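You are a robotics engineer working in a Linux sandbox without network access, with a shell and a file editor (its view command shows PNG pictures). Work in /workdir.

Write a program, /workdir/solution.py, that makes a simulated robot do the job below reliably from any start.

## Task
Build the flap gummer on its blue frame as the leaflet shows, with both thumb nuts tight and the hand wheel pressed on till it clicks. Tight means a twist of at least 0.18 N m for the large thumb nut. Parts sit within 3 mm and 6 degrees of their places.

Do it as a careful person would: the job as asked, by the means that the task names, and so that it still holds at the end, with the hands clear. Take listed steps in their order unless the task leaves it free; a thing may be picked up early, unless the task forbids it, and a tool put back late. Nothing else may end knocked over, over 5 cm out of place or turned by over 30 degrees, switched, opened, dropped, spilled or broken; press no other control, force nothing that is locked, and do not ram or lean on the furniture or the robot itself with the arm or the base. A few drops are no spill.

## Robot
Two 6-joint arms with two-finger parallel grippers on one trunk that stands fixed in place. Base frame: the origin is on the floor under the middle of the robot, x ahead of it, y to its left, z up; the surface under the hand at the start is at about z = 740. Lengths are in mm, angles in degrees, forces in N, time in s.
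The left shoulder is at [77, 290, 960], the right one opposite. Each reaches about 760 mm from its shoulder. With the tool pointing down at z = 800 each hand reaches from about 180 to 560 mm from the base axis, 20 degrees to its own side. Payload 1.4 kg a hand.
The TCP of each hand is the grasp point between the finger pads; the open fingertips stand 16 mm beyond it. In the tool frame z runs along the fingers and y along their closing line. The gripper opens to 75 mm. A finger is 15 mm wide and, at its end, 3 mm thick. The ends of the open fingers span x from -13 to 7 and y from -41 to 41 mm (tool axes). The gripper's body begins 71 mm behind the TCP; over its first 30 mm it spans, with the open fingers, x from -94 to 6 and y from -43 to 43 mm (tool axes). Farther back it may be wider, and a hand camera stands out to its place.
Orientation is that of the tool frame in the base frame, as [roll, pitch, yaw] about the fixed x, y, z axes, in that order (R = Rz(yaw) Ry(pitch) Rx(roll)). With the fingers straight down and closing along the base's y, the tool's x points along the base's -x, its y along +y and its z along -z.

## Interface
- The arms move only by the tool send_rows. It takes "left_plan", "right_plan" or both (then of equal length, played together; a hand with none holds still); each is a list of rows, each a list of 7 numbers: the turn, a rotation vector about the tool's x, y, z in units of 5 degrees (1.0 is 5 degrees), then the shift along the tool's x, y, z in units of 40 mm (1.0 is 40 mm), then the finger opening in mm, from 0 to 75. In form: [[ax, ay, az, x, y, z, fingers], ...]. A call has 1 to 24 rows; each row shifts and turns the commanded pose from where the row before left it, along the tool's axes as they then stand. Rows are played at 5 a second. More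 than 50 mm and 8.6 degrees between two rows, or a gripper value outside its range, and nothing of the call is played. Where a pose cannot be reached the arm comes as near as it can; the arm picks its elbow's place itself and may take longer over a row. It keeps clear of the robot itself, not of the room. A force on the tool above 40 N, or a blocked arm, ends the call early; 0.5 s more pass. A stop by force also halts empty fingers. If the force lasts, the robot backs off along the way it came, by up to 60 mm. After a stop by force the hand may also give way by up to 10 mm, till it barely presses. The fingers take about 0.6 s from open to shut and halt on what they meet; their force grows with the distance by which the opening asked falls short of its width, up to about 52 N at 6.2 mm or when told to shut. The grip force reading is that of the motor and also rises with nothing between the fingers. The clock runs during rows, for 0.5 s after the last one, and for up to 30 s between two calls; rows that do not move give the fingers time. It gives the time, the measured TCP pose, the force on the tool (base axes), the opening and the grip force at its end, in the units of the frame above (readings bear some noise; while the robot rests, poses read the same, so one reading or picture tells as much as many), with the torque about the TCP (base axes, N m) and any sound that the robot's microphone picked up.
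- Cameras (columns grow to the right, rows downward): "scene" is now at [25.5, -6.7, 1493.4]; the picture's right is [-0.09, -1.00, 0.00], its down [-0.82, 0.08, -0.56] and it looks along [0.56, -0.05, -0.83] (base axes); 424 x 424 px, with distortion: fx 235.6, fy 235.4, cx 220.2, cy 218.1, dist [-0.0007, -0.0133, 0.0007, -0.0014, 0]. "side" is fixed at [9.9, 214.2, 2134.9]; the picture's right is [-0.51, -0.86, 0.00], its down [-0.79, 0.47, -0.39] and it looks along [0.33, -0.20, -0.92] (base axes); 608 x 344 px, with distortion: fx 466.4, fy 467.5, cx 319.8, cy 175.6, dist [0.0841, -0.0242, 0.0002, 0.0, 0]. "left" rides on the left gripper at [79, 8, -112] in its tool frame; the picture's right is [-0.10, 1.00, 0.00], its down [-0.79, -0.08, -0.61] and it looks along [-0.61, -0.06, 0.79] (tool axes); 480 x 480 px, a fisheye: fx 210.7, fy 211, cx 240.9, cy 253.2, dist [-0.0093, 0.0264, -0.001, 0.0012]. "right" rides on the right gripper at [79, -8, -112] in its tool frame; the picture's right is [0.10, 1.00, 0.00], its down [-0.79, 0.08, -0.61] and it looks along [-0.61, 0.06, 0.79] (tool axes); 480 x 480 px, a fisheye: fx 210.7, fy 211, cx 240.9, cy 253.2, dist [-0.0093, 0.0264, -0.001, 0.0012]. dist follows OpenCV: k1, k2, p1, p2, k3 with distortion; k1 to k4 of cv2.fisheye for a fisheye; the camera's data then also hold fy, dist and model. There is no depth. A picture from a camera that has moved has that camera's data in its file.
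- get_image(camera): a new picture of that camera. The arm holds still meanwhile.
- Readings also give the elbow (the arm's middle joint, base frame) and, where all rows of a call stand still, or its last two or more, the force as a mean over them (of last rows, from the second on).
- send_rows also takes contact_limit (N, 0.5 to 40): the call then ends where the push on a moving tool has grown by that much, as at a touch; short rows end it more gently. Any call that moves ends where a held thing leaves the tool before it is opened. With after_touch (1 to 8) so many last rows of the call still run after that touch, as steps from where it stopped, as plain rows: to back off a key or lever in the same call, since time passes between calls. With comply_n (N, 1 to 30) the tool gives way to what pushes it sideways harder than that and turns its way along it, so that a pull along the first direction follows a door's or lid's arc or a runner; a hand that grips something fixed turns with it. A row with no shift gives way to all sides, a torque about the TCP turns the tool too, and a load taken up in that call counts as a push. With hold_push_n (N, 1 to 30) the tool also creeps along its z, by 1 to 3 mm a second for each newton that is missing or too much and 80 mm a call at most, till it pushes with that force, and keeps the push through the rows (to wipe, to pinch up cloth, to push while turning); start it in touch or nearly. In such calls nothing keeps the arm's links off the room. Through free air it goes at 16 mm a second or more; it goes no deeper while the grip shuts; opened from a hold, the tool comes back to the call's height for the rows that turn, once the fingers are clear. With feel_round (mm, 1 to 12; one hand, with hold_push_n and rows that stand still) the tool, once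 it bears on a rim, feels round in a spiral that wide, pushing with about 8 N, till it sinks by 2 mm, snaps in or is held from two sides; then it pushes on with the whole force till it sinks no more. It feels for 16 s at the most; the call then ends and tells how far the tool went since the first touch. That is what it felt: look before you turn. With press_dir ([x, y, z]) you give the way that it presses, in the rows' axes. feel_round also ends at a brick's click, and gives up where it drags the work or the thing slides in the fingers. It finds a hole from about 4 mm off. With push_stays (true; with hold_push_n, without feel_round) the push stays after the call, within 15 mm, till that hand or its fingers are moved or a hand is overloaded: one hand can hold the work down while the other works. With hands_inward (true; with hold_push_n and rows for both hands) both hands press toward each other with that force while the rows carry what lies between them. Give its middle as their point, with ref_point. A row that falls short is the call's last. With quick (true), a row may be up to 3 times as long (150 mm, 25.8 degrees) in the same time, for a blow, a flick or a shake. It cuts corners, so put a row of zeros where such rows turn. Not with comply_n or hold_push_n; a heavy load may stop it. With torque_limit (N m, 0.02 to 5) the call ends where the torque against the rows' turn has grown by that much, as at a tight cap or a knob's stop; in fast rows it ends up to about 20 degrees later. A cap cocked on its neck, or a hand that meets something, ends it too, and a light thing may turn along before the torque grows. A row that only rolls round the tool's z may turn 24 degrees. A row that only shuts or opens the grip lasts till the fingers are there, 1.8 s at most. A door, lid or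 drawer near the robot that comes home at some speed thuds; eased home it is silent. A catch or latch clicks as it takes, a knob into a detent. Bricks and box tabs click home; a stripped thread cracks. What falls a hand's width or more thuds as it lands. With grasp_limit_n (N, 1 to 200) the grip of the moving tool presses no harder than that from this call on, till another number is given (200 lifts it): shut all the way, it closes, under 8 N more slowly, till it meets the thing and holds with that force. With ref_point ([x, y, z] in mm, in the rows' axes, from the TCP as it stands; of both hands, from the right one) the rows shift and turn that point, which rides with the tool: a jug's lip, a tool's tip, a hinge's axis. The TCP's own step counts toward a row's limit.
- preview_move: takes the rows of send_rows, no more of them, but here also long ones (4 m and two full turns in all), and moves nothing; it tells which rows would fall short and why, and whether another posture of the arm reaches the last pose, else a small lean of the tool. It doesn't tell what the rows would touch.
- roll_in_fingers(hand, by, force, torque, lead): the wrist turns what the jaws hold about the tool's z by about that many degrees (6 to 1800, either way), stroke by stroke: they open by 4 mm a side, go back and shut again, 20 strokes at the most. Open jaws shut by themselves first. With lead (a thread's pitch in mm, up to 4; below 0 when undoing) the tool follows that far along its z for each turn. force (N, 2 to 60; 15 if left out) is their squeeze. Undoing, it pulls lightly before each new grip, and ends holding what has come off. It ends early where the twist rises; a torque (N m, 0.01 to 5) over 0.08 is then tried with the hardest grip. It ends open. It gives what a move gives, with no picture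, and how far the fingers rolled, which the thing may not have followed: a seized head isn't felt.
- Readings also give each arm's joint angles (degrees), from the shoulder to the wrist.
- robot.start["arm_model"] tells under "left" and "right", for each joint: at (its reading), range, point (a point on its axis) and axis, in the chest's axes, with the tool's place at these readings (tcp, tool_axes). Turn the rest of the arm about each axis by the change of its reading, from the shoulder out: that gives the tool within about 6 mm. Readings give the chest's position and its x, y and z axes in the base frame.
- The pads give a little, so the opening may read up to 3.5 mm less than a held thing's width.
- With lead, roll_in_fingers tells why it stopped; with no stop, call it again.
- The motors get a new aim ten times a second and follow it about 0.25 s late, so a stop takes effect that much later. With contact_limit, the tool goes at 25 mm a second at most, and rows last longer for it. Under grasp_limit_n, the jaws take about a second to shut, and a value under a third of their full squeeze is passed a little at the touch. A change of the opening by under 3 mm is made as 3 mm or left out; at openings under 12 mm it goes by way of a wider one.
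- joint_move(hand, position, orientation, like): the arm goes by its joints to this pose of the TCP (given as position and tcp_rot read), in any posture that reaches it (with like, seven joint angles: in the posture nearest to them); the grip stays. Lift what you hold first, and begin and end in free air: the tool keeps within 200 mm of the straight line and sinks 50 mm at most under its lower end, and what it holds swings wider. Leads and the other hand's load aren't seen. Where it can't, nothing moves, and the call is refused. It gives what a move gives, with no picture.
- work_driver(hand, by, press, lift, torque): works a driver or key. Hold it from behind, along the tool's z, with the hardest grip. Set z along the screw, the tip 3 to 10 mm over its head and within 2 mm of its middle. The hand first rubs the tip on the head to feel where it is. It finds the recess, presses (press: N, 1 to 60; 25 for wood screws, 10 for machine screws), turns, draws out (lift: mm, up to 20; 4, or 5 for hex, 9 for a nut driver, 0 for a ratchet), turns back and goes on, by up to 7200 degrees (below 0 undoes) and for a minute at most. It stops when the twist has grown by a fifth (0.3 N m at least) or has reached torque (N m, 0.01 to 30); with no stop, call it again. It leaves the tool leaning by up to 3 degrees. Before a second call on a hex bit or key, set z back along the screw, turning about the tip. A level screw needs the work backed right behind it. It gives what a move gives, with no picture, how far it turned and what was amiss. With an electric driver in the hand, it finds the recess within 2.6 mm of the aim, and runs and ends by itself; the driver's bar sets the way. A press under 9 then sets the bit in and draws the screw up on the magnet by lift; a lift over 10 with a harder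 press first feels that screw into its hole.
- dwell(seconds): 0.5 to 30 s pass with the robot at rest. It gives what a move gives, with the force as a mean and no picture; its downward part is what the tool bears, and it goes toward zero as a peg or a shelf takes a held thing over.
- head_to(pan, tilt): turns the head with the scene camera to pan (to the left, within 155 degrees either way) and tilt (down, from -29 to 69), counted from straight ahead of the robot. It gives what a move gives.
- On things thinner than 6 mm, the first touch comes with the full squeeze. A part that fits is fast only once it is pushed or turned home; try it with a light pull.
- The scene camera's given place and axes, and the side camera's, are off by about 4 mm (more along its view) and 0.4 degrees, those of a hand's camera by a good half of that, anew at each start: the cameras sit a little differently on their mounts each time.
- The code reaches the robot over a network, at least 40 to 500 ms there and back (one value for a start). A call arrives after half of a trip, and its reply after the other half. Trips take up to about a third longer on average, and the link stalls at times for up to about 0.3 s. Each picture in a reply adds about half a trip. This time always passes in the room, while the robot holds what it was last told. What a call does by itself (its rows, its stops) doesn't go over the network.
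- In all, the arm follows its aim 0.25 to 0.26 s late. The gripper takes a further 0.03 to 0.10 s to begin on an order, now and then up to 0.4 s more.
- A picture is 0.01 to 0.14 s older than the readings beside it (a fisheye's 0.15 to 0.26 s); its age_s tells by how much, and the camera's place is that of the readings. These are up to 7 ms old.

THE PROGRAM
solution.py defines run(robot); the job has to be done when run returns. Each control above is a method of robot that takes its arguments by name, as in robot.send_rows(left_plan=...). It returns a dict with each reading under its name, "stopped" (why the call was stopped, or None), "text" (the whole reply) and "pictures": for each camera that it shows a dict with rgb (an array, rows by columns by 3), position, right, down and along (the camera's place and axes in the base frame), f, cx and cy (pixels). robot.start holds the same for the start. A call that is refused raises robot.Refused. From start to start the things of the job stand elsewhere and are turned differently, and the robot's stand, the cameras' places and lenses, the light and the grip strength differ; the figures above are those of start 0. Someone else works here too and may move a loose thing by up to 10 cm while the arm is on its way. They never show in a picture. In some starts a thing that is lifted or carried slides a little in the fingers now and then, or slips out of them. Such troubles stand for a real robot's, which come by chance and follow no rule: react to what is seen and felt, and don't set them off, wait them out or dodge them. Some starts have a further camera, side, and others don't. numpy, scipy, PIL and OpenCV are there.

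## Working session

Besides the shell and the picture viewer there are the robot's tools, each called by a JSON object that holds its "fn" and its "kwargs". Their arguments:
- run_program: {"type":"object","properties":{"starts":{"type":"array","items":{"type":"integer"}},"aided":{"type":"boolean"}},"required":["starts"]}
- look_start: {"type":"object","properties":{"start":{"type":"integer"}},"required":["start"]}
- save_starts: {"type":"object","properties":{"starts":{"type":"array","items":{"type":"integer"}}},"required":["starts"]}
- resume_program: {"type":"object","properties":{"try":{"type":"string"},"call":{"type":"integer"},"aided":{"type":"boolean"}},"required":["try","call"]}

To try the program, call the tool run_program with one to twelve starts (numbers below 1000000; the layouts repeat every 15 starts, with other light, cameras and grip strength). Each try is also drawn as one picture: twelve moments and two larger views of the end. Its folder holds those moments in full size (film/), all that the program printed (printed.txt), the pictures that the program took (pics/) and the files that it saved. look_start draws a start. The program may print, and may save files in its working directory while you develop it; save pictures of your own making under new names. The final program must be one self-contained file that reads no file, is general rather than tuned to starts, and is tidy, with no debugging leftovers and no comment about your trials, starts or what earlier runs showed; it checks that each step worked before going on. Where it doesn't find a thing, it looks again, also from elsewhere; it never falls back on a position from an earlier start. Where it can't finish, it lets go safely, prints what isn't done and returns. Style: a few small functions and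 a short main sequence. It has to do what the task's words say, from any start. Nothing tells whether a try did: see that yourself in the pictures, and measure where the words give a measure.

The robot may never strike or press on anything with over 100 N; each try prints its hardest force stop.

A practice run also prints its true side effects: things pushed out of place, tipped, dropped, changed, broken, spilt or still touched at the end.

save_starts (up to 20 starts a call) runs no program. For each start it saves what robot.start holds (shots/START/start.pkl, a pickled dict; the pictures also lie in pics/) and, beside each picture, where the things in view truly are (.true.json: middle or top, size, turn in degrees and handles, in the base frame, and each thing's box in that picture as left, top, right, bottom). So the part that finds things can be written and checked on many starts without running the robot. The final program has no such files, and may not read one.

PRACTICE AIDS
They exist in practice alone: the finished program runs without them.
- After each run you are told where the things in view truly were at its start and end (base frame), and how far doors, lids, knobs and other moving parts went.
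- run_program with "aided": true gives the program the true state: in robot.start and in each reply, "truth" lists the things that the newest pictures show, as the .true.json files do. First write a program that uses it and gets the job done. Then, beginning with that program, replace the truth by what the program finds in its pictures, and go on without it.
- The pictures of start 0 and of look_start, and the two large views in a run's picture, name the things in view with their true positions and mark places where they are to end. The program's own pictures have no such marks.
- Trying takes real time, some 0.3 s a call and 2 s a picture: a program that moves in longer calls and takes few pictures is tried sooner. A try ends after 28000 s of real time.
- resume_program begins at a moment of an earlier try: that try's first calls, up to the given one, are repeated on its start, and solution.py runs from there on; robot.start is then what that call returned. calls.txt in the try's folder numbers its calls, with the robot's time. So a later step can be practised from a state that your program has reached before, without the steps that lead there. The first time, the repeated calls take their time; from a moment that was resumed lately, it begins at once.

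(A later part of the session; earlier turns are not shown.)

{"fn": "run_program", "kwargs": {"starts": [49,84,42,53,59,47,18,52,31], "aided": true}}

```text
start 49: the program ran to its end; ended at 920 s after 407 calls; force stops 0; side effects: gummer leaflet is still touched; picture: runs/021_start49/film.png
truly, at the start (base frame, mm): gummer frame middle [538.0, -131.0, 809.0], turned -70.0 degrees; bearing block middle [357.0, -68.0, 756.0], turned -26.0 degrees; bearing block middle [320.0, -253.0, 756.0], turned 88.0 degrees; bearing block middle [371.0, -236.0, 756.0], turned -145.0 degrees; bearing block middle [377.0, -129.0, 756.0], turned 140.0 degrees; brass gumming roller middle [481.0, 129.0, 766.0], turned 170.0 degrees; red pressure roller middle [561.0, 123.0, 766.0], turned 170.0 degrees; paste trough middle [758.0, 140.0, 751.0], turned 56.0 degrees; wiper bar middle [364.0, 232.0, 751.0], turned 101.0 degrees; feed table middle [567.0, -422.0, 757.0], turned -117.0 degrees; guide fence middle [561.0, -302.0, 748.0], turned -119.0 degrees; cap plate middle [528.0, -579.0, 744.0], turned 1.0 degrees; rubber buffer middle [356.0, 44.0, 745.0], turned 12.0 degrees; guide fence middle [361.0, -584.0, 748.0], turned -176.0 degrees; cap plate middle [292.0, -524.0, 744.0], turned 149.0 degrees; rubber buffer middle [629.0, -282.0, 745.0], turned 18.0 degrees
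truly, at the end (base frame, mm): gummer frame middle [412.0, -117.0, 809.0], turned -83.0 degrees; bearing block middle [462.0, -359.0, 756.0], turned -177.0 degrees; bearing block middle [357.0, -520.0, 756.0], turned 31.0 degrees; bearing block middle [467.0, -424.0, 756.0], turned 91.0 degrees; bearing block middle [315.0, -628.0, 756.0], turned -149.0 degrees; brass gumming roller middle [481.0, 129.0, 766.0], turned 170.0 degrees; red pressure roller middle [561.0, 123.0, 766.0], turned 170.0 degrees; paste trough middle [736.0, 105.0, 751.0], turned 70.0 degrees; wiper bar middle [364.0, 232.0, 751.0], turned 101.0 degrees; feed table middle [567.0, -422.0, 757.0], turned -117.0 degrees; guide fence middle [561.0, -302.0, 748.0], turned -119.0 degrees; cap plate middle [528.0, -579.0, 744.0], turned 1.0 degrees; rubber buffer middle [356.0, 44.0, 745.0], turned 12.0 degrees; guide fence middle [361.0, -584.0, 748.0], turned -176.0 degrees; cap plate middle [292.0, -524.0, 744.0], turned 149.0 degrees; rubber buffer middle [629.0, -282.0, 745.0], turned 18.0 degrees
GAVE UP 2 the trough could not be fitted

start 84: the program ran to its end; ended at 862 s after 430 calls; force stops 0; side effects: none; picture: runs/021_start84/film.png
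truly, at the start (base frame, mm): gummer frame middle [423.0, 399.0, 809.0], turned -45.0 degrees; bearing block middle [255.0, 387.0, 756.0], turned -144.0 degrees; bearing block middle [550.0, 494.0, 756.0], turned -164.0 degrees; bearing block middle [280.0, 260.0, 756.0], turned 89.0 degrees; bearing block middle [491.0, 544.0, 756.0], turned -136.0 degrees; brass gumming roller middle [263.0, 629.0, 766.0], turned -112.0 degrees; red pressure roller middle [286.0, 706.0, 766.0], turned -112.0 degrees; paste trough middle [153.0, 540.0, 751.0], turned -56.0 degrees; wiper bar middle [37.0, 510.0, 751.0], turned 133.0 degrees; feed table middle [792.0, 302.0, 757.0], turned -48.0 degrees; guide fence middle [552.0, 338.0, 748.0], turned 129.0 degrees; cap plate middle [400.0, 245.0, 744.0], turned 179.0 degrees; rubber buffer middle [476.0, 56.0, 745.0], turned -151.0 degrees; guide fence middle [688.0, 77.0, 748.0], turned -90.0 degrees; cap plate middle [625.0, 171.0, 744.0], turned 63.0 degrees; rubber buffer middle [513.0, 263.0, 745.0], turned 66.0 degrees
truly, at the end (base frame, mm): gummer frame middle [423.0, 399.0, 809.0], turned -45.0 degrees; bearing block middle [255.0, 387.0, 756.0], turned -144.0 degrees; bearing block middle [550.0, 494.0, 756.0], turned -164.0 degrees; bearing block middle [280.0, 260.0, 756.0], turned 89.0 degrees; bearing block middle [491.0, 544.0, 756.0], turned -136.0 degrees; brass gumming roller middle [263.0, 629.0, 766.0], turned -112.0 degrees; red pressure roller middle [286.0, 706.0, 766.0], turned -112.0 degrees; paste trough middle [153.0, 540.0, 751.0], turned -56.0 degrees; wiper bar middle [37.0, 510.0, 751.0], turned 133.0 degrees; feed table middle [780.0, 392.0, 750.0], turned -19.0 degrees; guide fence middle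 [552.0, 338.0, 748.0], turned 129.0 degrees; cap plate middle [400.0, 245.0, 744.0], turned 179.0 degrees; rubber buffer middle [476.0, 56.0, 745.0], turned -151.0 degrees; guide fence middle [688.0, 77.0, 748.0], turned -90.0 degrees; cap plate middle [625.0, 171.0, 744.0], turned 63.0 degrees; rubber buffer middle [513.0, 263.0, 745.0], turned 66.0 degrees
GAVE UP 15 the table could not be fitted

start 42: the program ran to its end; ended at 837 s after 428 calls; force stops 0; side effects: none; picture: runs/021_start42/film.png
truly, at the start (base frame, mm): gummer frame middle [592.0, -6.0, 809.0], turned 109.0 degrees; bearing block middle [382.0, 181.0, 756.0], turned -80.0 degrees; bearing block middle [492.0, 153.0, 756.0], turned 55.0 degrees; bearing block middle [421.0, 137.0, 756.0], turned -178.0 degrees; bearing block middle [434.0, -51.0, 756.0], turned 92.0 degrees; brass gumming roller middle [564.0, 305.0, 766.0], turned 171.0 degrees; red pressure roller middle [644.0, 301.0, 766.0], turned 171.0 degrees; paste trough middle [459.0, 334.0, 751.0], turned -90.0 degrees; wiper bar middle [381.0, 363.0, 751.0], turned -95.0 degrees; feed table middle [601.0, -289.0, 757.0], turned -82.0 degrees; guide fence middle [520.0, -195.0, 748.0], turned -166.0 degrees; cap plate middle [423.0, -316.0, 744.0], turned -22.0 degrees; rubber buffer middle [355.0, -79.0, 745.0], turned -163.0 degrees; guide fence middle [791.0, -199.0, 748.0], turned -110.0 degrees; cap plate middle [452.0, -418.0, 744.0], turned -137.0 degrees; rubber buffer middle [469.0, -165.0, 745.0], turned -105.0 degrees
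truly, at the end (base frame, mm): gummer frame middle [456.0, -9.0, 809.0], turned 94.0 degrees; bearing block middle [449.0, 453.0, 756.0], turned -150.0 degrees; bearing block middle [355.0, 481.0, 756.0], turned -30.0 degrees; bearing block middle [357.0, 544.0, 756.0], turned 30.0 degrees; bearing block middle [441.0, 207.0, 756.0], turned 0.0 degrees; brass gumming roller middle [564.0, 305.0, 766.0], turned 171.0 degrees; red pressure roller middle [644.0, 301.0, 766.0], turned 171.0 degrees; paste trough middle [459.0, 334.0, 751.0], turned -90.0 degrees; wiper bar middle [381.0, 363.0, 751.0], turned -95.0 degrees; feed table middle [589.0, -292.0, 757.0], turned -77.0 degrees; guide fence middle [520.0, -195.0, 748.0], turned -166.0 degrees; cap plate middle [423.0, -316.0, 744.0], turned -22.0 degrees; rubber buffer middle [355.0, 609.0, 745.0], turned -50.0 degrees; guide fence middle [740.0, -220.0, 747.0], turned 63.0 degrees; cap plate middle [452.0, -418.0, 744.0], turned -137.0 degrees; rubber buffer middle [469.0, -165.0, 745.0], turned -105.0 degrees

start 53: the program ran to its end; ended at 823 s after 414 calls; force stops 0; side effects: none; picture: runs/021_start53/film.png
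truly, at the start (base frame, mm): gummer frame middle [459.0, -14.0, 809.0], turned -86.0 degrees; bearing block middle [588.0, 20.0, 756.0], turned -122.0 degrees; bearing block middle [285.0, -4.0, 756.0], turned -121.0 degrees; bearing block middle [524.0, -268.0, 756.0], turned -84.0 degrees; bearing block middle [265.0, -275.0, 756.0], turned 117.0 degrees; brass gumming roller middle [459.0, 277.0, 766.0], turned -173.0 degrees; red pressure roller middle [537.0, 296.0, 766.0], turned -173.0 degrees; paste trough middle [358.0, 313.0, 751.0], turned -84.0 degrees; wiper bar middle [249.0, 309.0, 751.0], turned -114.0 degrees; feed table middle [428.0, -355.0, 757.0], turned -117.0 degrees; guide fence middle [307.0, -518.0, 748.0], turned 76.0 degrees; cap plate middle [598.0, -280.0, 744.0], turned 85.0 degrees; rubber buffer middle [301.0, -89.0, 745.0], turned -180.0 degrees; guide fence middle [317.0, -364.0, 748.0], turned -168.0 degrees; cap plate middle [261.0, -431.0, 744.0], turned -99.0 degrees; rubber buffer middle [315.0, -235.0, 745.0], turned 100.0 degrees
truly, at the end (base frame, mm): gummer frame middle [401.0, -6.0, 809.0], turned -82.0 degrees; bearing block middle [588.0, 20.0, 756.0], turned -122.0 degrees; bearing block middle [428.0, -92.0, 802.0], turned -82.0 degrees; bearing block middle [403.0, 86.0, 802.0], turned -82.0 degrees; bearing block middle [265.0, -275.0, 756.0], turned 117.0 degrees; brass gumming roller middle [416.0, -10.0, 796.0], turned 9.0 degrees; red pressure roller middle [537.0, 296.0, 766.0], turned -173.0 degrees; paste trough middle [358.0, 313.0, 751.0], turned -84.0 degrees; wiper bar middle [445.0, 2.0, 801.0], turned -82.0 degrees; feed table middle [438.0, -337.0, 757.0], turned -107.0 degrees; guide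 fence middle [307.0, -518.0, 748.0], turned 76.0 degrees; cap plate middle [598.0, -280.0, 744.0], turned 85.0 degrees; rubber buffer middle [302.0, -89.0, 745.0], turned -177.0 degrees; guide fence middle [317.0, -364.0, 748.0], turned -168.0 degrees; cap plate middle [261.0, -431.0, 744.0], turned -99.0 degrees; rubber buffer middle [315.0, -235.0, 745.0], turned 100.0 degrees

start 59: the program ran to its end; ended at 1094 s after 506 calls; force stops 2, the hardest at 40 N; side effects: none; picture: runs/021_start59/film.png
truly, at the start (base frame, mm): gummer frame middle [494.0, -136.0, 809.0], turned -82.0 degrees; bearing block middle [633.0, -40.0, 756.0], turned 70.0 degrees; bearing block middle [296.0, -274.0, 756.0], turned 29.0 degrees; bearing block middle [664.0, -247.0, 756.0], turned -98.0 degrees; bearing block middle [345.0, -196.0, 756.0], turned 25.0 degrees; brass gumming roller middle [499.0, 188.0, 766.0], turned 172.0 degrees; red pressure roller middle [579.0, 184.0, 766.0], turned 172.0 degrees; paste trough middle [402.0, 72.0, 751.0], turned -87.0 degrees; wiper bar middle [305.0, 149.0, 751.0], turned -97.0 degrees; feed table middle [514.0, -362.0, 757.0], turned -86.0 degrees; guide fence middle [304.0, -99.0, 748.0], turned 9.0 degrees; cap plate middle [412.0, -320.0, 744.0], turned -5.0 degrees; rubber buffer middle [512.0, -608.0, 745.0], turned -94.0 degrees; guide fence middle [537.0, -486.0, 748.0], turned 99.0 degrees; cap plate middle [624.0, -383.0, 744.0], turned -159.0 degrees; rubber buffer middle [640.0, -540.0, 745.0], turned -45.0 degrees
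truly, at the end (base frame, mm): gummer frame middle [421.0, -68.0, 809.0], turned -72.0 degrees; bearing block middle [633.0, -40.0, 756.0], turned 70.0 degrees; bearing block middle [296.0, -274.0, 756.0], turned 29.0 degrees; bearing block middle [664.0, -247.0, 756.0], turned -98.0 degrees; bearing block middle [361.0, -562.0, 756.0], turned 121.0 degrees; brass gumming roller middle [499.0, 188.0, 766.0], turned 172.0 degrees; red pressure roller middle [579.0, 184.0, 766.0], turned 172.0 degrees; paste trough middle [413.0, 228.0, 751.0], turned -88.0 degrees; wiper bar middle [425.0, -560.0, 751.0], turned 121.0 degrees; feed table middle [514.0, -362.0, 757.0], turned -86.0 degrees; guide fence middle [424.0, -403.0, 748.0], turned -89.0 degrees; cap plate middle [406.0, 21.0, 854.0], turned -72.0 degrees; rubber buffer middle [578.0, -645.0, 745.0], turned -62.0 degrees; guide fence middle [537.0, -486.0, 748.0], turned 99.0 degrees; cap plate middle [624.0, -383.0, 744.0], turned -159.0 degrees; rubber buffer middle [640.0, -540.0, 745.0], turned -44.0 degrees
GAVE UP 10 the buffer could not be fitted

start 47: the program ran to its end; ended at 806 s after 423 calls; force stops 0; side effects: none; picture: runs/021_start47/film.png
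truly, at the start (base frame, mm): gummer frame middle [538.0, -224.0, 809.0], turned 160.0 degrees; bearing block middle [376.0, -70.0, 756.0], turned -61.0 degrees; bearing block middle [326.0, -319.0, 756.0], turned 99.0 degrees; bearing block middle [319.0, -432.0, 756.0], turned 26.0 degrees; bearing block middle [467.0, -463.0, 756.0], turned 25.0 degrees; brass gumming roller middle [506.0, 45.0, 766.0], turned -178.0 degrees; red pressure roller middle [586.0, 55.0, 766.0], turned -178.0 degrees; paste trough middle [389.0, 50.0, 751.0], turned 89.0 degrees; wiper bar middle [310.0, 136.0, 751.0], turned 75.0 degrees; feed table middle [562.0, -493.0, 757.0], turned -92.0 degrees; guide fence middle [585.0, -361.0, 748.0], turned -102.0 degrees; cap plate middle [372.0, -560.0, 744.0], turned 108.0 degrees; rubber buffer middle [435.0, -80.0, 745.0], turned -126.0 degrees; guide fence middle [469.0, -532.0, 748.0], turned -115.0 degrees; cap plate middle [732.0, -533.0, 744.0], turned 85.0 degrees; rubber buffer middle [273.0, -28.0, 745.0], turned 28.0 degrees
truly, at the end (base frame, mm): gummer frame middle [401.0, -152.0, 809.0], turned 117.0 degrees; bearing block middle [390.0, -476.0, 756.0], turned -118.0 degrees; bearing block middle [326.0, -319.0, 756.0], turned 99.0 degrees; bearing block middle [319.0, -432.0, 756.0], turned 26.0 degrees; bearing block middle [467.0, -463.0, 756.0], turned 25.0 degrees; brass gumming roller middle [506.0, 45.0, 766.0], turned -178.0 degrees; red pressure roller middle [586.0, 55.0, 766.0], turned -178.0 degrees; paste trough middle [468.0, -647.0, 751.0], turned -29.0 degrees; wiper bar middle [310.0, 136.0, 751.0], turned 75.0 degrees; feed table middle [562.0, -493.0, 757.0], turned -92.0 degrees; guide fence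 middle [585.0, -361.0, 748.0], turned -102.0 degrees; cap plate middle [428.0, -239.0, 854.0], turned -63.0 degrees; rubber buffer middle [449.0, -72.0, 745.0], turned -129.0 degrees; guide fence middle [469.0, -532.0, 748.0], turned -115.0 degrees; cap plate middle [689.0, -524.0, 744.0], turned 86.0 degrees; rubber buffer middle [273.0, -29.0, 745.0], turned 24.0 degrees

start 18: the program ran to its end; ended at 2377 s after 1504 calls; force stops 0; side effects: none; picture: runs/021_start18/film.png
truly, at the start (base frame, mm): gummer frame middle [546.0, -4.0, 809.0], turned 13.0 degrees; bearing block middle [349.0, 77.0, 756.0], turned 25.0 degrees; bearing block middle [267.0, 110.0, 756.0], turned -62.0 degrees; bearing block middle [475.0, 140.0, 756.0], turned -151.0 degrees; bearing block middle [326.0, -356.0, 756.0], turned -77.0 degrees; brass gumming roller middle [521.0, 294.0, 766.0], turned -179.0 degrees; red pressure roller middle [601.0, 304.0, 766.0], turned -179.0 degrees; paste trough middle [405.0, 297.0, 751.0], turned -88.0 degrees; wiper bar middle [316.0, 328.0, 751.0], turned -76.0 degrees; feed table middle [595.0, -345.0, 757.0], turned -97.0 degrees; guide fence middle [532.0, -463.0, 748.0], turned -6.0 degrees; cap plate middle [297.0, -7.0, 744.0], turned 32.0 degrees; rubber buffer middle [546.0, -215.0, 745.0], turned 132.0 degrees; guide fence middle [388.0, -497.0, 748.0], turned -162.0 degrees; cap plate middle [471.0, -255.0, 744.0], turned -160.0 degrees; rubber buffer middle [468.0, -366.0, 745.0], turned 134.0 degrees
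truly, at the end (base frame, mm): gummer frame middle [439.0, 46.0, 809.0], turned 84.0 degrees; bearing block middle [267.0, 110.0, 756.0], turned -62.0 degrees; bearing block middle [434.0, 137.0, 802.0], turned -96.0 degrees; bearing block middle [326.0, -356.0, 756.0], turned -77.0 degrees; brass gumming roller middle [426.0, 54.0, 796.0], turned -6.0 degrees; red pressure roller middle [601.0, 304.0, 766.0], turned -179.0 degrees; paste trough middle [412.0, 286.0, 751.0], turned -88.0 degrees; wiper bar middle [316.0, 328.0, 751.0], turned -76.0 degrees; feed table middle [595.0, -345.0, 757.0], turned -97.0 degrees; guide fence middle [532.0, -463.0, 748.0], turned -6.0 degrees; cap plate middle [436.0, 445.0, 744.0], turned 89.0 degrees; rubber buffer middle [546.0, -215.0, 745.0], turned 132.0 degrees; guide fence middle [388.0, -497.0, 748.0], turned -162.0 degrees; cap plate middle [471.0, -255.0, 744.0], turned -160.0 degrees; rubber buffer middle [468.0, -366.0, 745.0], turned 134.0 degrees; large thumb nut middle [630.0, -194.0, 746.0], turned 43.0 degrees

start 52: the program ran to its end; ended at 757 s after 353 calls; force stops 0; side effects: none; picture: runs/021_start52/film.png
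truly, at the start (base frame, mm): gummer frame middle [603.0, -186.0, 809.0], turned -6.0 degrees; bearing block middle [671.0, -46.0, 756.0], turned 20.0 degrees; bearing block middle [538.0, -26.0, 756.0], turned 85.0 degrees; bearing block middle [351.0, -328.0, 756.0], turned 35.0 degrees; bearing block middle [451.0, -419.0, 756.0], turned 159.0 degrees; brass gumming roller middle [546.0, 162.0, 766.0], turned -178.0 degrees; red pressure roller middle [626.0, 173.0, 766.0], turned -178.0 degrees; paste trough middle [425.0, 172.0, 751.0], turned -88.0 degrees; wiper bar middle [349.0, 185.0, 751.0], turned -91.0 degrees; feed table middle [571.0, -366.0, 757.0], turned -79.0 degrees; guide fence middle [436.0, -320.0, 748.0], turned 84.0 degrees; cap plate middle [392.0, -549.0, 744.0], turned 58.0 degrees; rubber buffer middle [592.0, -498.0, 745.0], turned 46.0 degrees; guide fence middle [705.0, -333.0, 748.0], turned 93.0 degrees; cap plate middle [659.0, -505.0, 744.0], turned -102.0 degrees; rubber buffer middle [482.0, -470.0, 745.0], turned 44.0 degrees
truly, at the end (base frame, mm): gummer frame middle [421.0, -50.0, 809.0], turned -78.0 degrees; bearing block middle [671.0, -46.0, 756.0], turned 20.0 degrees; bearing block middle [416.0, 41.0, 802.0], turned 102.0 degrees; bearing block middle [351.0, -328.0, 756.0], turned 35.0 degrees; bearing block middle [455.0, -135.0, 802.0], turned 102.0 degrees; brass gumming roller middle [438.0, -56.0, 796.0], turned -168.0 degrees; red pressure roller middle [627.0, 173.0, 766.0], turned -178.0 degrees; paste trough middle [456.0, -684.0, 751.0], turned 93.0 degrees; wiper bar middle [341.0, 448.0, 751.0], turned 91.0 degrees; feed table middle [571.0, -366.0, 757.0], turned -79.0 degrees; guide fence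 middle [436.0, -320.0, 748.0], turned 84.0 degrees; cap plate middle [392.0, -549.0, 744.0], turned 58.0 degrees; rubber buffer middle [592.0, -498.0, 745.0], turned 46.0 degrees; guide fence middle [705.0, -333.0, 748.0], turned 93.0 degrees; cap plate middle [659.0, -505.0, 744.0], turned -102.0 degrees; rubber buffer middle [482.0, -470.0, 745.0], turned 44.0 degrees

start 31: the program ran to its end; ended at 767 s after 376 calls; force stops 0; side effects: none; picture: runs/021_start31/film.png
truly, at the start (base frame, mm): gummer frame middle [585.0, -46.0, 809.0], turned 86.0 degrees; bearing block middle [456.0, -95.0, 756.0], turned -155.0 degrees; bearing block middle [607.0, -198.0, 756.0], turned 172.0 degrees; bearing block middle [512.0, -218.0, 756.0], turned 75.0 degrees; bearing block middle [502.0, -399.0, 756.0], turned 99.0 degrees; brass gumming roller middle [555.0, 269.0, 766.0], turned -178.0 degrees; red pressure roller middle [634.0, 280.0, 766.0], turned -178.0 degrees; paste trough middle [412.0, 176.0, 751.0], turned -90.0 degrees; wiper bar middle [348.0, 170.0, 751.0], turned -88.0 degrees; feed table middle [579.0, -327.0, 757.0], turned -88.0 degrees; guide fence middle [353.0, -47.0, 748.0], turned 137.0 degrees; cap plate middle [314.0, -234.0, 744.0], turned -2.0 degrees; rubber buffer middle [335.0, -333.0, 745.0], turned 149.0 degrees; guide fence middle [377.0, -492.0, 748.0], turned -130.0 degrees; cap plate middle [445.0, -267.0, 744.0], turned -58.0 degrees; rubber buffer middle [470.0, 59.0, 745.0], turned 125.0 degrees
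truly, at the end (base frame, mm): gummer frame middle [421.0, 143.0, 809.0], turned 83.0 degrees; bearing block middle [356.0, 561.0, 756.0], turned -120.0 degrees; bearing block middle [607.0, -198.0, 756.0], turned 172.0 degrees; bearing block middle [512.0, -218.0, 756.0], turned 75.0 degrees; bearing block middle [502.0, -399.0, 756.0], turned 99.0 degrees; brass gumming roller middle [555.0, 269.0, 766.0], turned -178.0 degrees; red pressure roller middle [634.0, 280.0, 766.0], turned -178.0 degrees; paste trough middle [438.0, 405.0, 751.0], turned 30.0 degrees; wiper bar middle [427.0, -616.0, 751.0], turned 60.0 degrees; feed table middle [579.0, -327.0, 757.0], turned -88.0 degrees; guide fence middle [360.0, 449.0, 748.0], turned -90.0 degrees; cap plate middle [314.0, -234.0, 744.0], turned -2.0 degrees; rubber buffer middle [335.0, -333.0, 745.0], turned 149.0 degrees; guide fence middle [377.0, -492.0, 748.0], turned -130.0 degrees; cap plate middle [445.0, -267.0, 744.0], turned -58.0 degrees; rubber buffer middle [356.0, -39.0, 745.0], turned -53.0 degrees
```

```bash
cd /workdir; cat dev/x8.py; cat dev/ov.sh dev/lg.sh; cat dev/xrun.py
```

```text
def nearer(work):
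    kind={4:'trough',9:'table',12:'fence',2:'cap'}[START%15]
    part=max((p for p in work.loose if p.kind==kind),key=lambda p:min(norm(h.shoulder-p.place) for h in work.hands))
    log('FAR',kind,yawof(part.pose),min(norm((h.shoulder-part.place)[:2]) for h in work.hands),route(*[start_station(work,part)]*2)[0])
    try: draw_nearer(work,part)
    except Trouble as e: recover(work,part,e)
    log('FAR after',[(yawof(p.pose),route(*[start_station(work,p)]*2)[0]) for p in work.loose if p.kind==kind])
def run(robot):
    global GO_ON,TRIES
    GO_ON,TRIES=True,5
    plans={49:['nearer','frame',2,0,1,3,14],84:['nearer',15,16,17,8,10,12],42:['nearer','frame',15,16,17,4],53:['frame',0,1,3,14,4,5,6,7],59:['frame',8,10,12,9,11,13],
           47:['nearer','frame',8,10,12],18:['frame',0,1,3,14,4],52:['frame',0,1,3,4,5,6,7],31:['frame',15,16,17,4]}
    stages(robot,['survey',*plans[START]],750)
#!/bin/bash
# overview of a run's log: ov.sh run [pattern]
N=9999 W=${W:-150} dev/lg.sh $1 | grep -E "${2:-CHECK|PRINT|GAVE|END|PULLED|choose_tow|survey|search|REFUSED|heard|seated False|DONE}" | head -${N:-60}
#!/bin/bash
# compact log view: lg.sh run from to
awk -v a=${2:-0} -v b=${3:-99999} '{n=substr($0,2,4)+0} n>=a&&n<=b' /workdir/runs/$1/log.txt | grep -v -E "identify|! [a-z_]+ stops so far: [^|]*$" | sed -E "s/\('in frame', array\(/@/; s/\)\)//; s/, +/ /g; s/ +/ /g; s/\[ /[/g; s/ \]/]/g; s/-0\. /0 /g; s/\. / /g; s/\.\]/]/g; s/^\[([0-9]+) [0-9.]+\]/\1/" | cut -c1-${W:-170} | head -${N:-70}


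# ======== development wrapper: logging, checkpoints, resume
import pickle,os,time,glob,sys,traceback
np.set_printoptions(precision=1,suppress=True,linewidth=200)
START=int(os.getcwd().split('start')[-1].split('_')[0])
class Proxy:
    def __init__(s,robot): s.r,s.start,s.Refused,s.n,s.t=robot,robot.start,robot.Refused,0,robot.start['time']
    def __getattr__(s,name):
        def call(**k):
            try: r=getattr(s.r,name)(**k)
            except s.Refused as e: log('   REFUSED',name,e);s.n+=1;raise
            s.n+=1;s.t=r.get('time',s.t)
            extra=[l for l in r['text'].split('\n') if not l.startswith(('time','left_','right_','chest','head','right joints','left joints','left camera','right camera','stops so far')) and name!='get_image']
            if extra: log('   !',name,' | '.join(extra)[:400])
            if r.get('truth') and name=='get_image': s.truth=r['truth']
            dump(('call',s.n,name,{a:b for a,b in k.items()},{a:b for a,b in r.items() if a not in('pictures','truth','text')}))
            return r
        return call
LOG=open('log.txt','w');DUMP=open('dump.pkl','wb');PX=None;GO_ON=False
def log(*a): _print(f'[{PX.n:4d} {PX.t:6.1f}]',*a,file=LOG,flush=True)
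_print=print
def print(*a): log('PRINT',*a)
def dump(x): pickle.dump(x,DUMP);DUMP.flush()
def logged(name,show=lambda r,*a,**k:''):
    f=globals()[name]
    def g(*a,**k):
        t0=time.process_time()
        try: r=f(*a,**k)
        except Trouble as e: log(name,'TROUBLE',e);raise
        t0=time.process_time()-t0
        log(name,show(r,*a,**k),f'cpu{t0:.0f}' if t0>5 else '');return r
    globals()[name]=g
NM={'gummer frame':'frame','bearing block':'block','brass gumming roller':'brass roller','red pressure roller':'red roller','paste trough':'trough','wiper bar':'wiper','feed table':'table','guide fence':'fence','cap plate':'cap','rubber buffer':'buffer','large thumb nut':'nut','hand wheel':'wheel'}
def true_rel(kind,where):
    T=getattr(PX,'truth',None)
    if not isinstance(T,list): return ''
    F=[t for t in T if NM.get(t['name'])=='frame'];c=[t for t in T if NM.get(t['name'])==kind and norm(t['centre']-where[:3,3])<50]
    if not F or not c: return ''
    t=min(c,key=lambda t:norm(t['centre']-where[:3,3]));p=carry(inv(on_bench(*F[0]['centre'][:2],F[0]['yaw'])@shift(0,-.85)),t['centre'])[0]
    return f"TRUE {p[:2]} foot {t['foot_top_z'][0]-740:.0f} tilt {t['tilt']}"
_track=track
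def track(work,view,thing,spread,reach=0,guess=None):
    before=thing.pose;f=_track(work,view,thing,spread,reach,guess);h=view.hand
    rel=inv(work.frame.pose)@f.pose
    log('   fit',thing.kind,'%.2f'%f.share,'moved',difference(before,f.pose),('in frame',np.r_[rotvec(alike(thing.kind,rel,np.eye(4))),rel[:3,3]]) if thing.on else 'z %.1f'%(f.pose[2,3]-740),true_rel(thing.kind,f.pose) if thing.on else '')
    dump(('fit',PX.n,h.name,view.joints,h.gap,h.offsets,h.mount,thing.kind,before,f.pose,f.share,np.array(spread),[(t.kind,t.pose) for t in work.besides(thing)]));return f
_look=Hand.look
def look(h):
    v=_look(h);dump(('look',PX.n,h.name,v.joints,h.gap,h.offsets,h.mount));return v
Hand.look=look
_settle=Hand.settle
def settle(h,goal,place,spread,dip=False,tries=6):
    n=PX.n;_settle(h,goal,place,spread,dip,tries);here=carry(h.pose@inv(goal),place)[0];e=np.r_[rotvec(goal@inv(h.pose)),place-here]
    if dip: J=h.slopes(h.joints,here)[1];e=e-J*e[5]/J[5]
    log('   settle',PX.n-n,'calls, left',e)
Hand.settle=settle
_dip=Hand.dip
def dip(h,place,depth):
    z=h.pose[2,3];_dip(h,place,depth);log('   dip %.1f went %.1f'%(depth,z-h.pose[2,3]),'F',h.reply[h.name+'_force'])
Hand.dip=dip
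_grip=Hand.grip
def grip(h,o,s=FIRM): _grip(h,o,s);log('   grip %.0f/%.0f'%(o,s),'->',h.gap,h.reply[h.name+'_grip_force'],'z %.1f'%(h.pose[2,3]-740),'F',h.reply[h.name+'_force'])
Hand.grip=grip
_glide=Hand.glide
def glide(h,path,*a):
    _glide(h,path,*a)
    if h.lead.any(): log('   push lead',h.lead,'short',path[-1]-h.joints,'off',difference(h.tool_at(path[-1]),h.pose),'gap',h.gap,'F',h.reply[h.name+'_force'],h.reply[h.name+'_wrist_torque'])
Hand.glide=glide
def yawof(p): return np.r_[p[:2,3],np.degrees(np.arctan2(p[1,0],p[0,0]))].round()
def showleg(l): return f"{l.hand.name[0]} w{l.grasp.width} t{np.degrees(np.arccos(-l.grasp.tool[2,2])):.0f} c{l.grasp.cost:.0f} {l.source[:2,3].round()}>{l.target[:2,3].round()} q{l.hand.joints_for(l.target@l.grasp.tool).round()}"
logged('plan',lambda r,w,p,*a:f'{p.kind} {r[0]:.1f} '+' || '.join(map(showleg,r[1])))
logged('lower',lambda r,h,g,*a:f'off {difference(g,h.pose)}')
logged('choose_tow',lambda r,w:f'{yawof(r.path[0])} > {yawof(r.path[-1])} n {len(r.strokes)} cost {r.cost:.0f} way {[p.kind for p in in_the_way(w,r.path)]}')
_pull=pull
def pull(w,pin,path):
    h,t=tow_hold(w,pin,path) or (None,None)
    if h: log('PULL',h.name,'pin',pin[:3,3],'by',((path[-1]-path[0])@pin)[:2,3],'z',t[:3,2]*57,'y',t[:3,1]*57,'q',h.joints_for(t))
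    _pull(w,pin,path);log('PULLED',yawof(path[0]),'want',yawof(path[-1]),'got',yawof(w.frame.pose),'pin off',((w.frame.pose-path[-1])@pin)[:2,3])
_along=along_sight
def along_sight(part,eye,rise): log('   along sight %.1f'%rise);_along(part,eye,rise)
_twist=twist
def twist(h,tools):
    r=_twist(h,tools);log('   twist %.0f'%r,'arc',5*len(tools)-5,'short',h.joints_for(tools[-1])-h.joints,'T',[round(x,2) for x in h.reply[h.name+'_wrist_torque']],'gap',h.gap,h.reply[h.name+'_grip_force']);return r
logged('identify',lambda r,t,k,p,*a:f'{k} {p[:2].round()} {r[0]:.2f}')
def things_(r,w,*a):
    dump(('world',PX.n,[(t.kind,t.pose,t.on is w.frame) for t in w.things],w.bench.__dict__,[(h.offsets,h.mount) for h in w.hands]))
    return f'{len(w.things)} missing {[k for k in KINDS if missing(w.things,k)]} offsets {w.hands[0].offsets} {w.hands[1].offsets}'
logged('survey',things_);logged('search',things_)
for n_ in('set_down','mount','enter','drag','take_pin','recover','press_on','screw_on','draw_nearer'): logged(n_)
for n_ in('see_mounted','pick','sink','thread','tighten','push_home'): logged(n_,lambda r,*a:r)
def checkpoint(work,tag):
    r=[h.robot for h in work.hands]
    state=dict(hands=[{k:v for k,v in h.__dict__.items() if k not in('held','reply','robot')} for h in work.hands],tag=tag,n=PX.n,bench=work.bench and work.bench.__dict__,
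               things=[(t.kind,t.local,None if t.on is None else 'frame' if t.on is work.frame else t.on.name) for t in work.things],
               more={k:v for k,v in work.__dict__.items() if k not in('hands','things','frame','bench')})
    import gzip;pickle.dump(state,gzip.open(f'/workdir/data/ck/{START}_{PX.t:.1f}.pkl','wb',1));log('CHECKPOINT',tag)
def restore(robot):
    import gzip;st=pickle.load(gzip.open(max((f for f in glob.glob(f'/workdir/data/ck/{START}_*.pkl') if -.1<PX.t-float(f.split('_')[-1][:-4])<.9),key=os.path.getmtime),'rb'))
    w=Work.__new__(Work);w.hands=[];w.things=[];w.mishaps=[];w.tours=1;w.__dict__.update(st['more']);PX.n=st['n'];w.bench=Bench.__new__(Bench);w.bench.__dict__=st['bench']
    for d in st['hands']:
        h=Hand.__new__(Hand);h.__dict__.update(d);h.robot=robot;h.held=None;h.reply=robot.start;w.hands.append(h)
    for k,local,on in st['things']:
        t=Thing(k,local);w.things.append(t);w.frame=w.things[0]
        if on: t.on=w.frame if on=='frame' else w.hands[on=='right']
        if on and on!='frame': t.on.held=t
    return w,st['tag']
def begin(robot):
    global PX
    PX=Proxy(robot)
    if PX.t>0: return restore(PX)
    return Work(PX),None
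def stages(robot,steps,limit=1e9):
    """steps: list of 'survey','frame' or indices of STEPS"""
    work,tag=begin(robot);todo=steps[steps.index(tag):] if tag is not None else steps
    try:
        for step in todo:
            if PX.t>limit: break
            if step!='survey': checkpoint(work,step)
            if step=='survey': take_stock(work,'brass roller')
            elif step=='frame': bring_frame(work)
            elif callable(globals().get(step)): globals()[step](work)
            else:
                try: deliver(work,*STEPS[step])
                except (Trouble,Unfinished) as e:
                    if not GO_ON: raise
                    log('GAVE UP',step,e);_print('GAVE UP',step,e)
        else: checkpoint(work,'end');log('ALL DONE')
    except Exception as e: log('END',traceback.format_exc()[-600:] if not isinstance(e,(Trouble,Unfinished)) else e);_print('END',repr(e)[:200])
    return work
```

```bash
cd /workdir; cat src/g_handling.py src/k_main.py
```

```text
# ---------------------------------------------------------------- handling parts

class Work:
    """The robot's hands and what is known about the bench."""

    def __init__(self, robot):
        self.hands, self.frame = [Hand(robot, "left"), Hand(robot, "right")], Thing("frame", on_bench(0, 0, 0))
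        self.things, self.bench, self.reserved, self.mishaps, self.tours = [self.frame], None, [], [], 0

    @property
    def mounted(self):
        return [thing for thing in self.things if thing.on is self.frame]

    @property
    def loose(self):
        return [thing for thing in self.besides(self.frame) if thing.kind in KINDS and not thing.on]

    def besides(self, *things):
        return [thing for thing in self.things if thing not in things]

    def in_frame(self, part):
        return (inv(self.frame.pose) @ part.pose)[:3, 3]


def lifted(tool, height):
    return shift(z=height - tool[2, 3]) @ tool


def park(work, hand):
    joints = np.array([60 * hand.side, -25, 15, -10, 0, 0.0])
    if np.abs(hand.joints - joints).max() > 8:
        cross(work, hand, hand.tool_at(joints))


def travel(work, hand, goal):
    """Takes a hand up, over everything and down to a pose, once the other hand is out of the way."""
    park(work, work.hands[hand.side > 0])
    cross(work, hand, goal)


def cross(work, hand, goal):
    start, load = hand.pose, carry(hand.held.local, hand.held.shape.points[::9]) if hand.held else np.zeros((1, 3))
    for height in max(start[2, 3], goal[2, 3]) + np.arange(0, 260, 20):
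        over = np.linspace(*(hand.nearest(lifted(tool, height)) for tool in (start, goal)), 24)
        points = np.hstack([hand.hull(over, max(hand.gap, hand.opening)), carry(hand.tool_at(over), load)])
        low, inner = points[points[..., 2] < BENCH + 150], hand.tool_at(over)[:, :2, 3]
        midway = (norm(low[:, :2] - inner[0]) > 130) & (norm(low[:, :2] - inner[-1]) > 130)
        if (clearance(points, work.besides(hand.held)).min() > 18 and points[..., 2].min() > BENCH + 50
                and not (work.bench and work.bench.at(work.bench.strange, low[midway]).any())):
            break
    hand.glide([*hand.way(start, lifted(start, height)), *over, *hand.way(lifted(goal, height), goal)])
    hand.jump(hand.aim)


def track(work, view, thing, spread, reach=0, guess=None):
    """Fits a thing in a view near where it is thought to be."""
    kind, others = KINDS[thing.kind], work.besides(thing)
    guess, start = thing.pose if guess is None else guess, thing.pose
    spread = np.where(["roller" not in thing.kind, 1, kind.period, 1, 1, 1], spread, .01)
    try:
        if reach:
            guess = start = slide(view, thing.shape, guess, reach, others)[0]
        return refine(view, thing.shape, guess, spread, others, start=start)
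    except Trouble:
        return Fit(view, guess, 0, None)


def see_frame(work, view, reach=0):
    frame = work.frame
    guess, fits = levelled("frame", frame.pose), []
    for wider, yaw in ((reach, 0), (10, 0), (25, 0), *[(25 + yaw, s * yaw) for yaw in (5, 11, 17) for s in BOTH]):
        fits.append(track(work, view, frame, [1, 1, 3, 5, 5, 4], wider, guess @ pose(about("z", yaw))))
        if fits[-1].share > .38:
            break
    fit = max(fits, key=lambda fit: fit.share)
    if fit.share < .27:
        raise Trouble("the frame is not where it was")
    frame.put(fit.pose)


def see_held(work, view):
    """Measures how the held part lies in the fingers, which leave it free only along their pads."""
    hand, part = view.hand, view.hand.held
    closing, start, fits = np.abs(part.local[1, :3]), part.local, []
    free = np.array([1, 1, .04 if part.kind in SMALL else 1])
    for tilt, along, down in ((0, 0, 0), (0, -5, 0), (0, 5, 0), (0, 0, 5), (-12, 0, 0), (12, 0, 0)):
        part.local = inv(PAD) @ pose(about("y", tilt)) @ PAD @ start @ shift(*free * (along * np.cross(closing, UP) - down * UP))
        fits.append(track(work, view, part, np.r_[.7 + 3 * closing, free * (3 - 2.6 * closing)]))
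        if fits[0].share > .48:
            break
    fit = max(fits, key=lambda fit: fit.share + .1 * (fit is fits[0]))
    part.put(fit.pose, hand)
    if fit.share < .25:
        part.local = start
        raise Trouble(f"the {part.kind} is not in the fingers as it was")


def see_lying(work, hand, part, reach):
    """Measures where a part lies, and which way round."""
    view, flips = hand.look(), (0, 180) if KINDS[part.kind].period == 360 and reach > 9 else (0,)
    spread = in_axes(part.pose, [1, 1, 6, reach / 2 + 1, reach / 2 + 1, 2.5])
    fit = max((track(work, view, part, spread, reach, pose(about("z", flip) @ part.pose[:3, :3], part.place)) for flip in flips),
              key=lambda fit: fit.share)
    if fit.share < .33:
        raise Trouble(f"the {part.kind} is not where it was")
    part.put(fit.pose)


def along_sight(part, eye, rise):
    """Shifts a part along the line of sight, where a picture tells least, till it lies that much higher."""
    ray = part.place - eye
    part.put(shift(*ray * rise / ray[2]) @ part.pose, part.on)


def widest(work, part, tool, least, most):
    """The widest opening between these two that keeps the fingers well off all but the part."""
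    gaps, others = range(int(min(most, 75)), int(least), -4), work.besides(part)
    return next((gap for gap in gaps if clearance(carry(tool, finger_points(gap)), others) > 6), min(least, 75))


def shut_on(hand, part, width):
    hand.grip(0, KINDS[part.kind].squeeze)
    if abs(hand.gap - width + 1.5) > 4 or not hand.gripping:
        raise Trouble(f"the fingers did not get the {part.kind}")
    hand.held = part


def close_in(hand, part, goal):
    """Brings the open fingers around a part. Where they reach down to the bench, its level corrects the part's place."""
    def height(tool):
        return carry(tool, finger_points(round(hand.opening)))[:, 2].min() - part.corners[:, 2].min()

    eye, touch = hand.eye, height(goal()) < 1.5
    for _ in range(2):
        hand.move(shift(z=6 * touch) @ goal(), .3)
        hand.settle(goal(), goal()[:3, 3], np.array([2, 2, 2, 1.5, 1.5, 1.2]), touch, 3)
        if touch:
            hand.dip(hand.pose[:3, 3], height(hand.pose) + 8)
            along_sight(part, eye, height(hand.pose) - 1.7)
        if not touch or norm((hand.pose - goal())[:3, 3]) < 3.5:
            return


def pick(work, part, leg):
    """Takes a part up, unless it turns out to lie so differently that a new plan is due."""
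    hand, grasp, expected = leg.hand, leg.grasp, part.pose
    approach = inv(part.pose) @ leg.source @ grasp.tool

    def goal():
        return pose((levelled(part.kind, part.pose) @ approach)[:3, :3], (part.pose @ approach)[:3, 3])

    hand.opening = 75
    travel(work, hand, shift(z=75) @ goal())
    see_lying(work, hand, part, 20)
    off = difference(expected, part.pose)
    if norm(off[:3]) > 12 or norm(off[3:]) > 15 or hand.margin(goal()) < .5:
        part.put(levelled(part.kind, part.pose))
        return False
    hand.opening = widest(work, part, goal(), leg.opening, min(grasp.width + 36, grasp.width * 3.6))
    hand.move(shift(z=part.corners[:, 2].max() + 22 - goal()[2, 3]) @ goal(), .6)
    see_lying(work, hand, part, 0)
    close_in(hand, part, goal)
    off = difference(hand.pose, goal()) * [0, 1, 0, 1, 0, 1]
    shut_on(hand, part, grasp.width)
    part.put(hand.pose @ nudge(off) @ inv(grasp.tool), hand)
    hand.move(shift(z=35) @ hand.pose, .6)
    return True


def draw_nearer(work, part):
    """Presses the shut fingertips on a part that lies beyond grasping, or on the trough's floor, and slides it inward,
    partly along its length."""
    hand = min(work.hands, key=lambda hand: norm(hand.shoulder - part.place))
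    inward, sizes = unit((hand.shoulder - part.place) * [1, 1, 0]), np.ptp(part.shape.corners, axis=0)
    axis = part.pose[:3, sizes.argmax()] * [1, 1, 0]
    axis *= np.sign(axis @ inward) * (sizes.max() > 50 and KINDS[part.kind].period > 0)
    way, swing = unit(inward + axis), np.degrees(np.arctan2(-inward[1], -inward[0]))

    def tools(turns):
        spot = np.r_[(part.corners.mean(0) + axis * sizes.max() / 4)[:2], part.corners[:, 2].max() + 2]
        return pose(turns, spot - (part.kind == "trough") * (21 * UP + 8 * inward)) @ shift(z=-16)

    turns = np.array([about("z", swing) @ about("y", -tilt) @ about("z", spin) @ DOWN
                      for tilt in range(0, 62, 3) for spin in range(-110, 111, 10)])
    costs = strain(hand, tools(turns), 30) + 20 * turns[:, 2, 2]
    costs = [cost + crowding(hand, tool, 0, work.besides(part), 1) if np.isfinite(cost) else cost
             for cost, tool in zip(costs, tools(turns))]
    if not np.isfinite(min(costs)):
        raise Trouble(f"the {part.kind} is out of reach")
    hand.opening, turned = 75, turns[np.argmin(costs)]
    travel(work, hand, shift(z=80) @ tools(turned))
    see_lying(work, hand, part, 20)
    hand.grip(0)
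    lower(hand, shift(z=6) @ tools(turned))
    tip = (hand.pose @ shift(z=16))[:3, 3]
    hand.dip(tip, 14)
    part.put(part.pose, hand)
    hand.lead = hand.give(hand.joints, tip, 2 * way - 4 * UP)
    hand.move(shift(*55 * way) @ hand.pose, .15, False)
    part.put(levelled(part.kind, part.pose))
    release(hand)
    hand.grip(75)
    see_lying(work, hand, part, 30)


def holding(hand, where):
    """The tool's pose that brings the held part to where."""
    return where @ inv(hand.held.local)


def release(hand, away=50 * UP, opening=None):
    """Stops pushing, opens the fingers and takes them away."""
    hand.lead, hand.held = np.zeros(6), None
    hand.grip(hand.opening, hand.squeeze)
    hand.grip(opening or min(75, hand.gap + 20))
    hand.move(shift(*away) @ hand.pose, .5, False)


def let_go(work, hand, on=None, away=40 * UP):
    part = hand.held
    part.put(part.pose, on)
    release(hand, away, widest(work, part, hand.pose, hand.gap + 8, hand.gap + 22))


def lower(hand, goal, free=True):
    """Goes to a pose in short stages, each of which makes up for the error of the one before."""
    for stage in line(hand.pose, goal, 24):
        hand.move(stage, .3, free)


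def set_down(work, hand, where):
    part = hand.held
    travel(work, hand, holding(hand, shift(z=30) @ where))
    with contextlib.suppress(Trouble):
        see_held(work, hand.look())
    lower(hand, holding(hand, shift(z=8) @ where))
    hand.move(holding(hand, shift(z=-4) @ where), .2, False)
    if part.place[2] > where[2, 3] + 9:
        work.bench.bare = work.bench.bare > work.bench.covered([part.corners], 30)
        raise Trouble(f"something is in the way of the {part.kind}")
    let_go(work, hand)
    part.put(levelled(part.kind, part.pose))


def line_up(work, hand, where, dip):
    """Brings the held part to a pose in the frame's axes, by what the camera sees of both."""
    turns = min(1.5, 45 / hand.held.shape.radius)
    for _ in range(2):
        view, before = hand.look(), hand.joints
        see_held(work, view)
        see_frame(work, view)
        goal = work.frame.pose @ where
        hand.settle(holding(hand, goal), goal[:3, 3], np.array([1.2, 1.2, turns, .6, .6, .6]), dip)
        if np.abs(hand.joints - before).max() < .7:
            break


def enter(work, hand, seat, gate, depth=5):
    """Lines the held part up over the mouth of a fit and lowers it in; tries to either side if it catches."""
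    part, mouth = hand.held, shift(z=gate - seat[2, 3]) @ seat
    for ahead, aside in ((0, 0), (0, 0), (1.5, 0), (-1.5, 0), (0, 1.2), (0, -1.2), (3, 0), (-3, 0)):
        lower(hand, holding(hand, work.frame.pose @ shift(z=7) @ mouth))
        sight = unit((part.place - hand.eye) @ work.frame.pose[:3, :3] * [1, 1, 0])
        line_up(work, hand, shift(*ahead * sight + aside * np.cross(UP, sight)) @ mouth, True)
        hand.dip(part.place, work.in_frame(part)[2] - gate + 12)
        high = work.in_frame(part)[2] - gate
        if high < max(-depth, seat[2, 3] + 2.5 - gate):
            return
        if part.kind in SMALL and abs(high) < 3.5:
            along_sight(part, hand.eye, -high)
    raise Trouble(f"the {part.kind} does not go in")


def arrive(work, hand, where):
    """Brings the held part to a pose in the frame's axes, from afar."""
    travel(work, hand, holding(hand, work.frame.pose @ where))
    view = hand.look()
    see_held(work, view)
    see_frame(work, view, 12)


def sink(work, hand, seat):
    """Lowers the held part along its guides. One that jams is held loosely, so that it can right itself."""
    part, level, kind = hand.held, seat[2, 3], KINDS[hand.held.kind]
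    for squeeze in (kind.squeeze, 7 + 3 * kind.weight):
        hand.squeeze = squeeze
        lower(hand, holding(hand, work.frame.pose @ shift(z=-5) @ seat), False)
        if work.in_frame(part)[2] < level + 2.5:
            return True
    if work.in_frame(part)[2] > level + max(5, .6 * (kind.gates[-1] - level)):
        hand.squeeze = kind.squeeze
        raise Trouble(f"the {part.kind} sticks on its way down")
    return False


def see_mounted(work, view, part, seat, heights):
    """Looks for a part at these heights over its seat. Gives by how much it is turned and shifted, if it shows."""
    see_frame(work, view)
    fits = []
    for height in heights:
        part.put(work.frame.pose @ shift(z=height) @ seat, work.frame)
        fits.append(track(work, view, part, [2, 2, 2, 1.2, 1.2, 2]))
    fit = max(fits, key=lambda fit: fit.share + .1 * (fit is fits[0]))
    part.put(work.frame.pose @ seat, work.frame)
    return np.r_[difference(part.pose, fit.pose)[:3], (fit.pose - part.pose)[:3, 3]] if fit.share > .22 else None


def mount(work, hand, seat):
    """Lowers the held part to its seat and lets go of it; if it does not sit well, takes it again and starts over."""
    part, frame, width = hand.held, work.frame, hand.gap + 1
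    gates, level = KINDS[part.kind].gates, seat[2, 3]
    arrive(work, hand, shift(z=gates[0] + 30 - level) @ seat)
    for last in (False, False, False, True):
        local, sunk = part.local, False
        try:
            for gate in gates:
                enter(work, hand, seat, gate)
            local, sunk = part.local, sink(work, hand, seat)
        except Trouble:
            if hand.gripping:
                raise
        let_go(work, hand, frame, (gates[0] + 15 - level) * UP)
        off = see_mounted(work, hand.look(), part, seat, (0, 6, 12, 20, 30))
        if off is None and not sunk:
            break
        if off is None or norm(off[:3]) < 4 and norm(off[3:]) < 5.5 or sunk and last:
            return
        lower(hand, frame.pose @ shift(z=max(0, off[5])) @ seat @ inv(local))
        shut_on(hand, part, width)
        part.on, part.local = hand, local
    raise Trouble(f"the {part.kind} does not sit at its place")


# ---------------------------------------------------------------- the job

TRIES = 14


def recover(work, part, trouble, leg=None):
    """After a mishap: puts a part that is still held back where it came from, or else looks for it."""
    print(f"Trying again, since {trouble}.")
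    hand, place = min(work.hands, key=lambda hand: hand.pose[2, 3]), part.place
    hand.lead = np.zeros(6)
    work.mishaps.append(hand.pose)
    if hand.held and hand.gripping:
        with contextlib.suppress(Trouble):
            hand.move(shift(z=max(0, BENCH + 150 - part.corners[:, 2].min())) @ hand.pose, .5, False)
            return set_down(work, hand, leg.source)
    work.things.remove(part)
    release(hand)
    search(work, part.kind, place)


def take_along(work, part, legs):
    """Takes a part along the first of its legs, to a free place or to its seat; tells whether it got there."""
    leg = legs[0]
    seat = inv(work.frame.pose) @ leg.target
    try:
        if not pick(work, part, leg):
            return False
        if len(legs) > 1:
            set_down(work, leg.hand, leg.target)
        else:
            {"nut": screw_on, "wheel": press_on}.get(part.kind, mount)(work, leg.hand, seat)
        return True
    except Trouble as trouble:
        recover(work, part, trouble, leg)
        return False


def set_aside(work, part, site):
    """Moves a part to a free place from which it is easily mounted once the frame stands at this site."""
    for _ in range(3):
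        legs = plan(work, part, seat_station(work, part.kind, site @ dict(STEPS)[part.kind], []), False)[1]
        if not legs or take_along(work, part, legs) or part not in work.things:
            return


def advance(work, kind, seat):
    """Brings the handiest part of a kind one move nearer to its seat; tells whether it is mounted."""
    plans = [(*plan(work, part, seat_station(work, kind, work.frame.pose @ seat, work.besides(part))), part)
             for part in work.loose if part.kind == kind]
    if not plans:
        return take_stock(work, kind)
    _, legs, part = min(plans, key=lambda item: item[0])
    if route(*[start_station(work, part)] * 2)[0] > 70 and "roller" not in kind:
        try:
            return draw_nearer(work, part)
        except Trouble as trouble:
            return recover(work, part, trouble)
    if not legs:
        raise Unfinished(f"the {kind} cannot be brought to its place")
    return take_along(work, part, legs) and len(legs) == 1


def deliver(work, kind, seat):
    for _ in range(TRIES):
        with contextlib.suppress(Trouble):
            if advance(work, kind, seat):
                return
    raise Unfinished(f"the {kind} could not be fitted")


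def withdraw(work, hand):
    """Sets down what the hand still holds, and takes it out of the way."""
    with contextlib.suppress(Trouble):
        if hand.held:
            set_down(work, hand, levelled(hand.held.kind, hand.held.pose))
        hand.opening = 75
        park(work, hand)


def run(robot):
    work, steps = Work(robot), list(STEPS)
    try:
        take_stock(work, "brass roller")
        bring_frame(work)
        while steps:
            deliver(work, *steps[0])
            del steps[0]
    except (Trouble, Unfinished, robot.Refused) as reason:
        print(f"Stopping, since {reason}. Not fitted: {', '.join(kind for kind, _ in steps)}.")
    for hand in sorted(work.hands, key=lambda hand: hand.pose[2, 3]):
        withdraw(work, hand)
```

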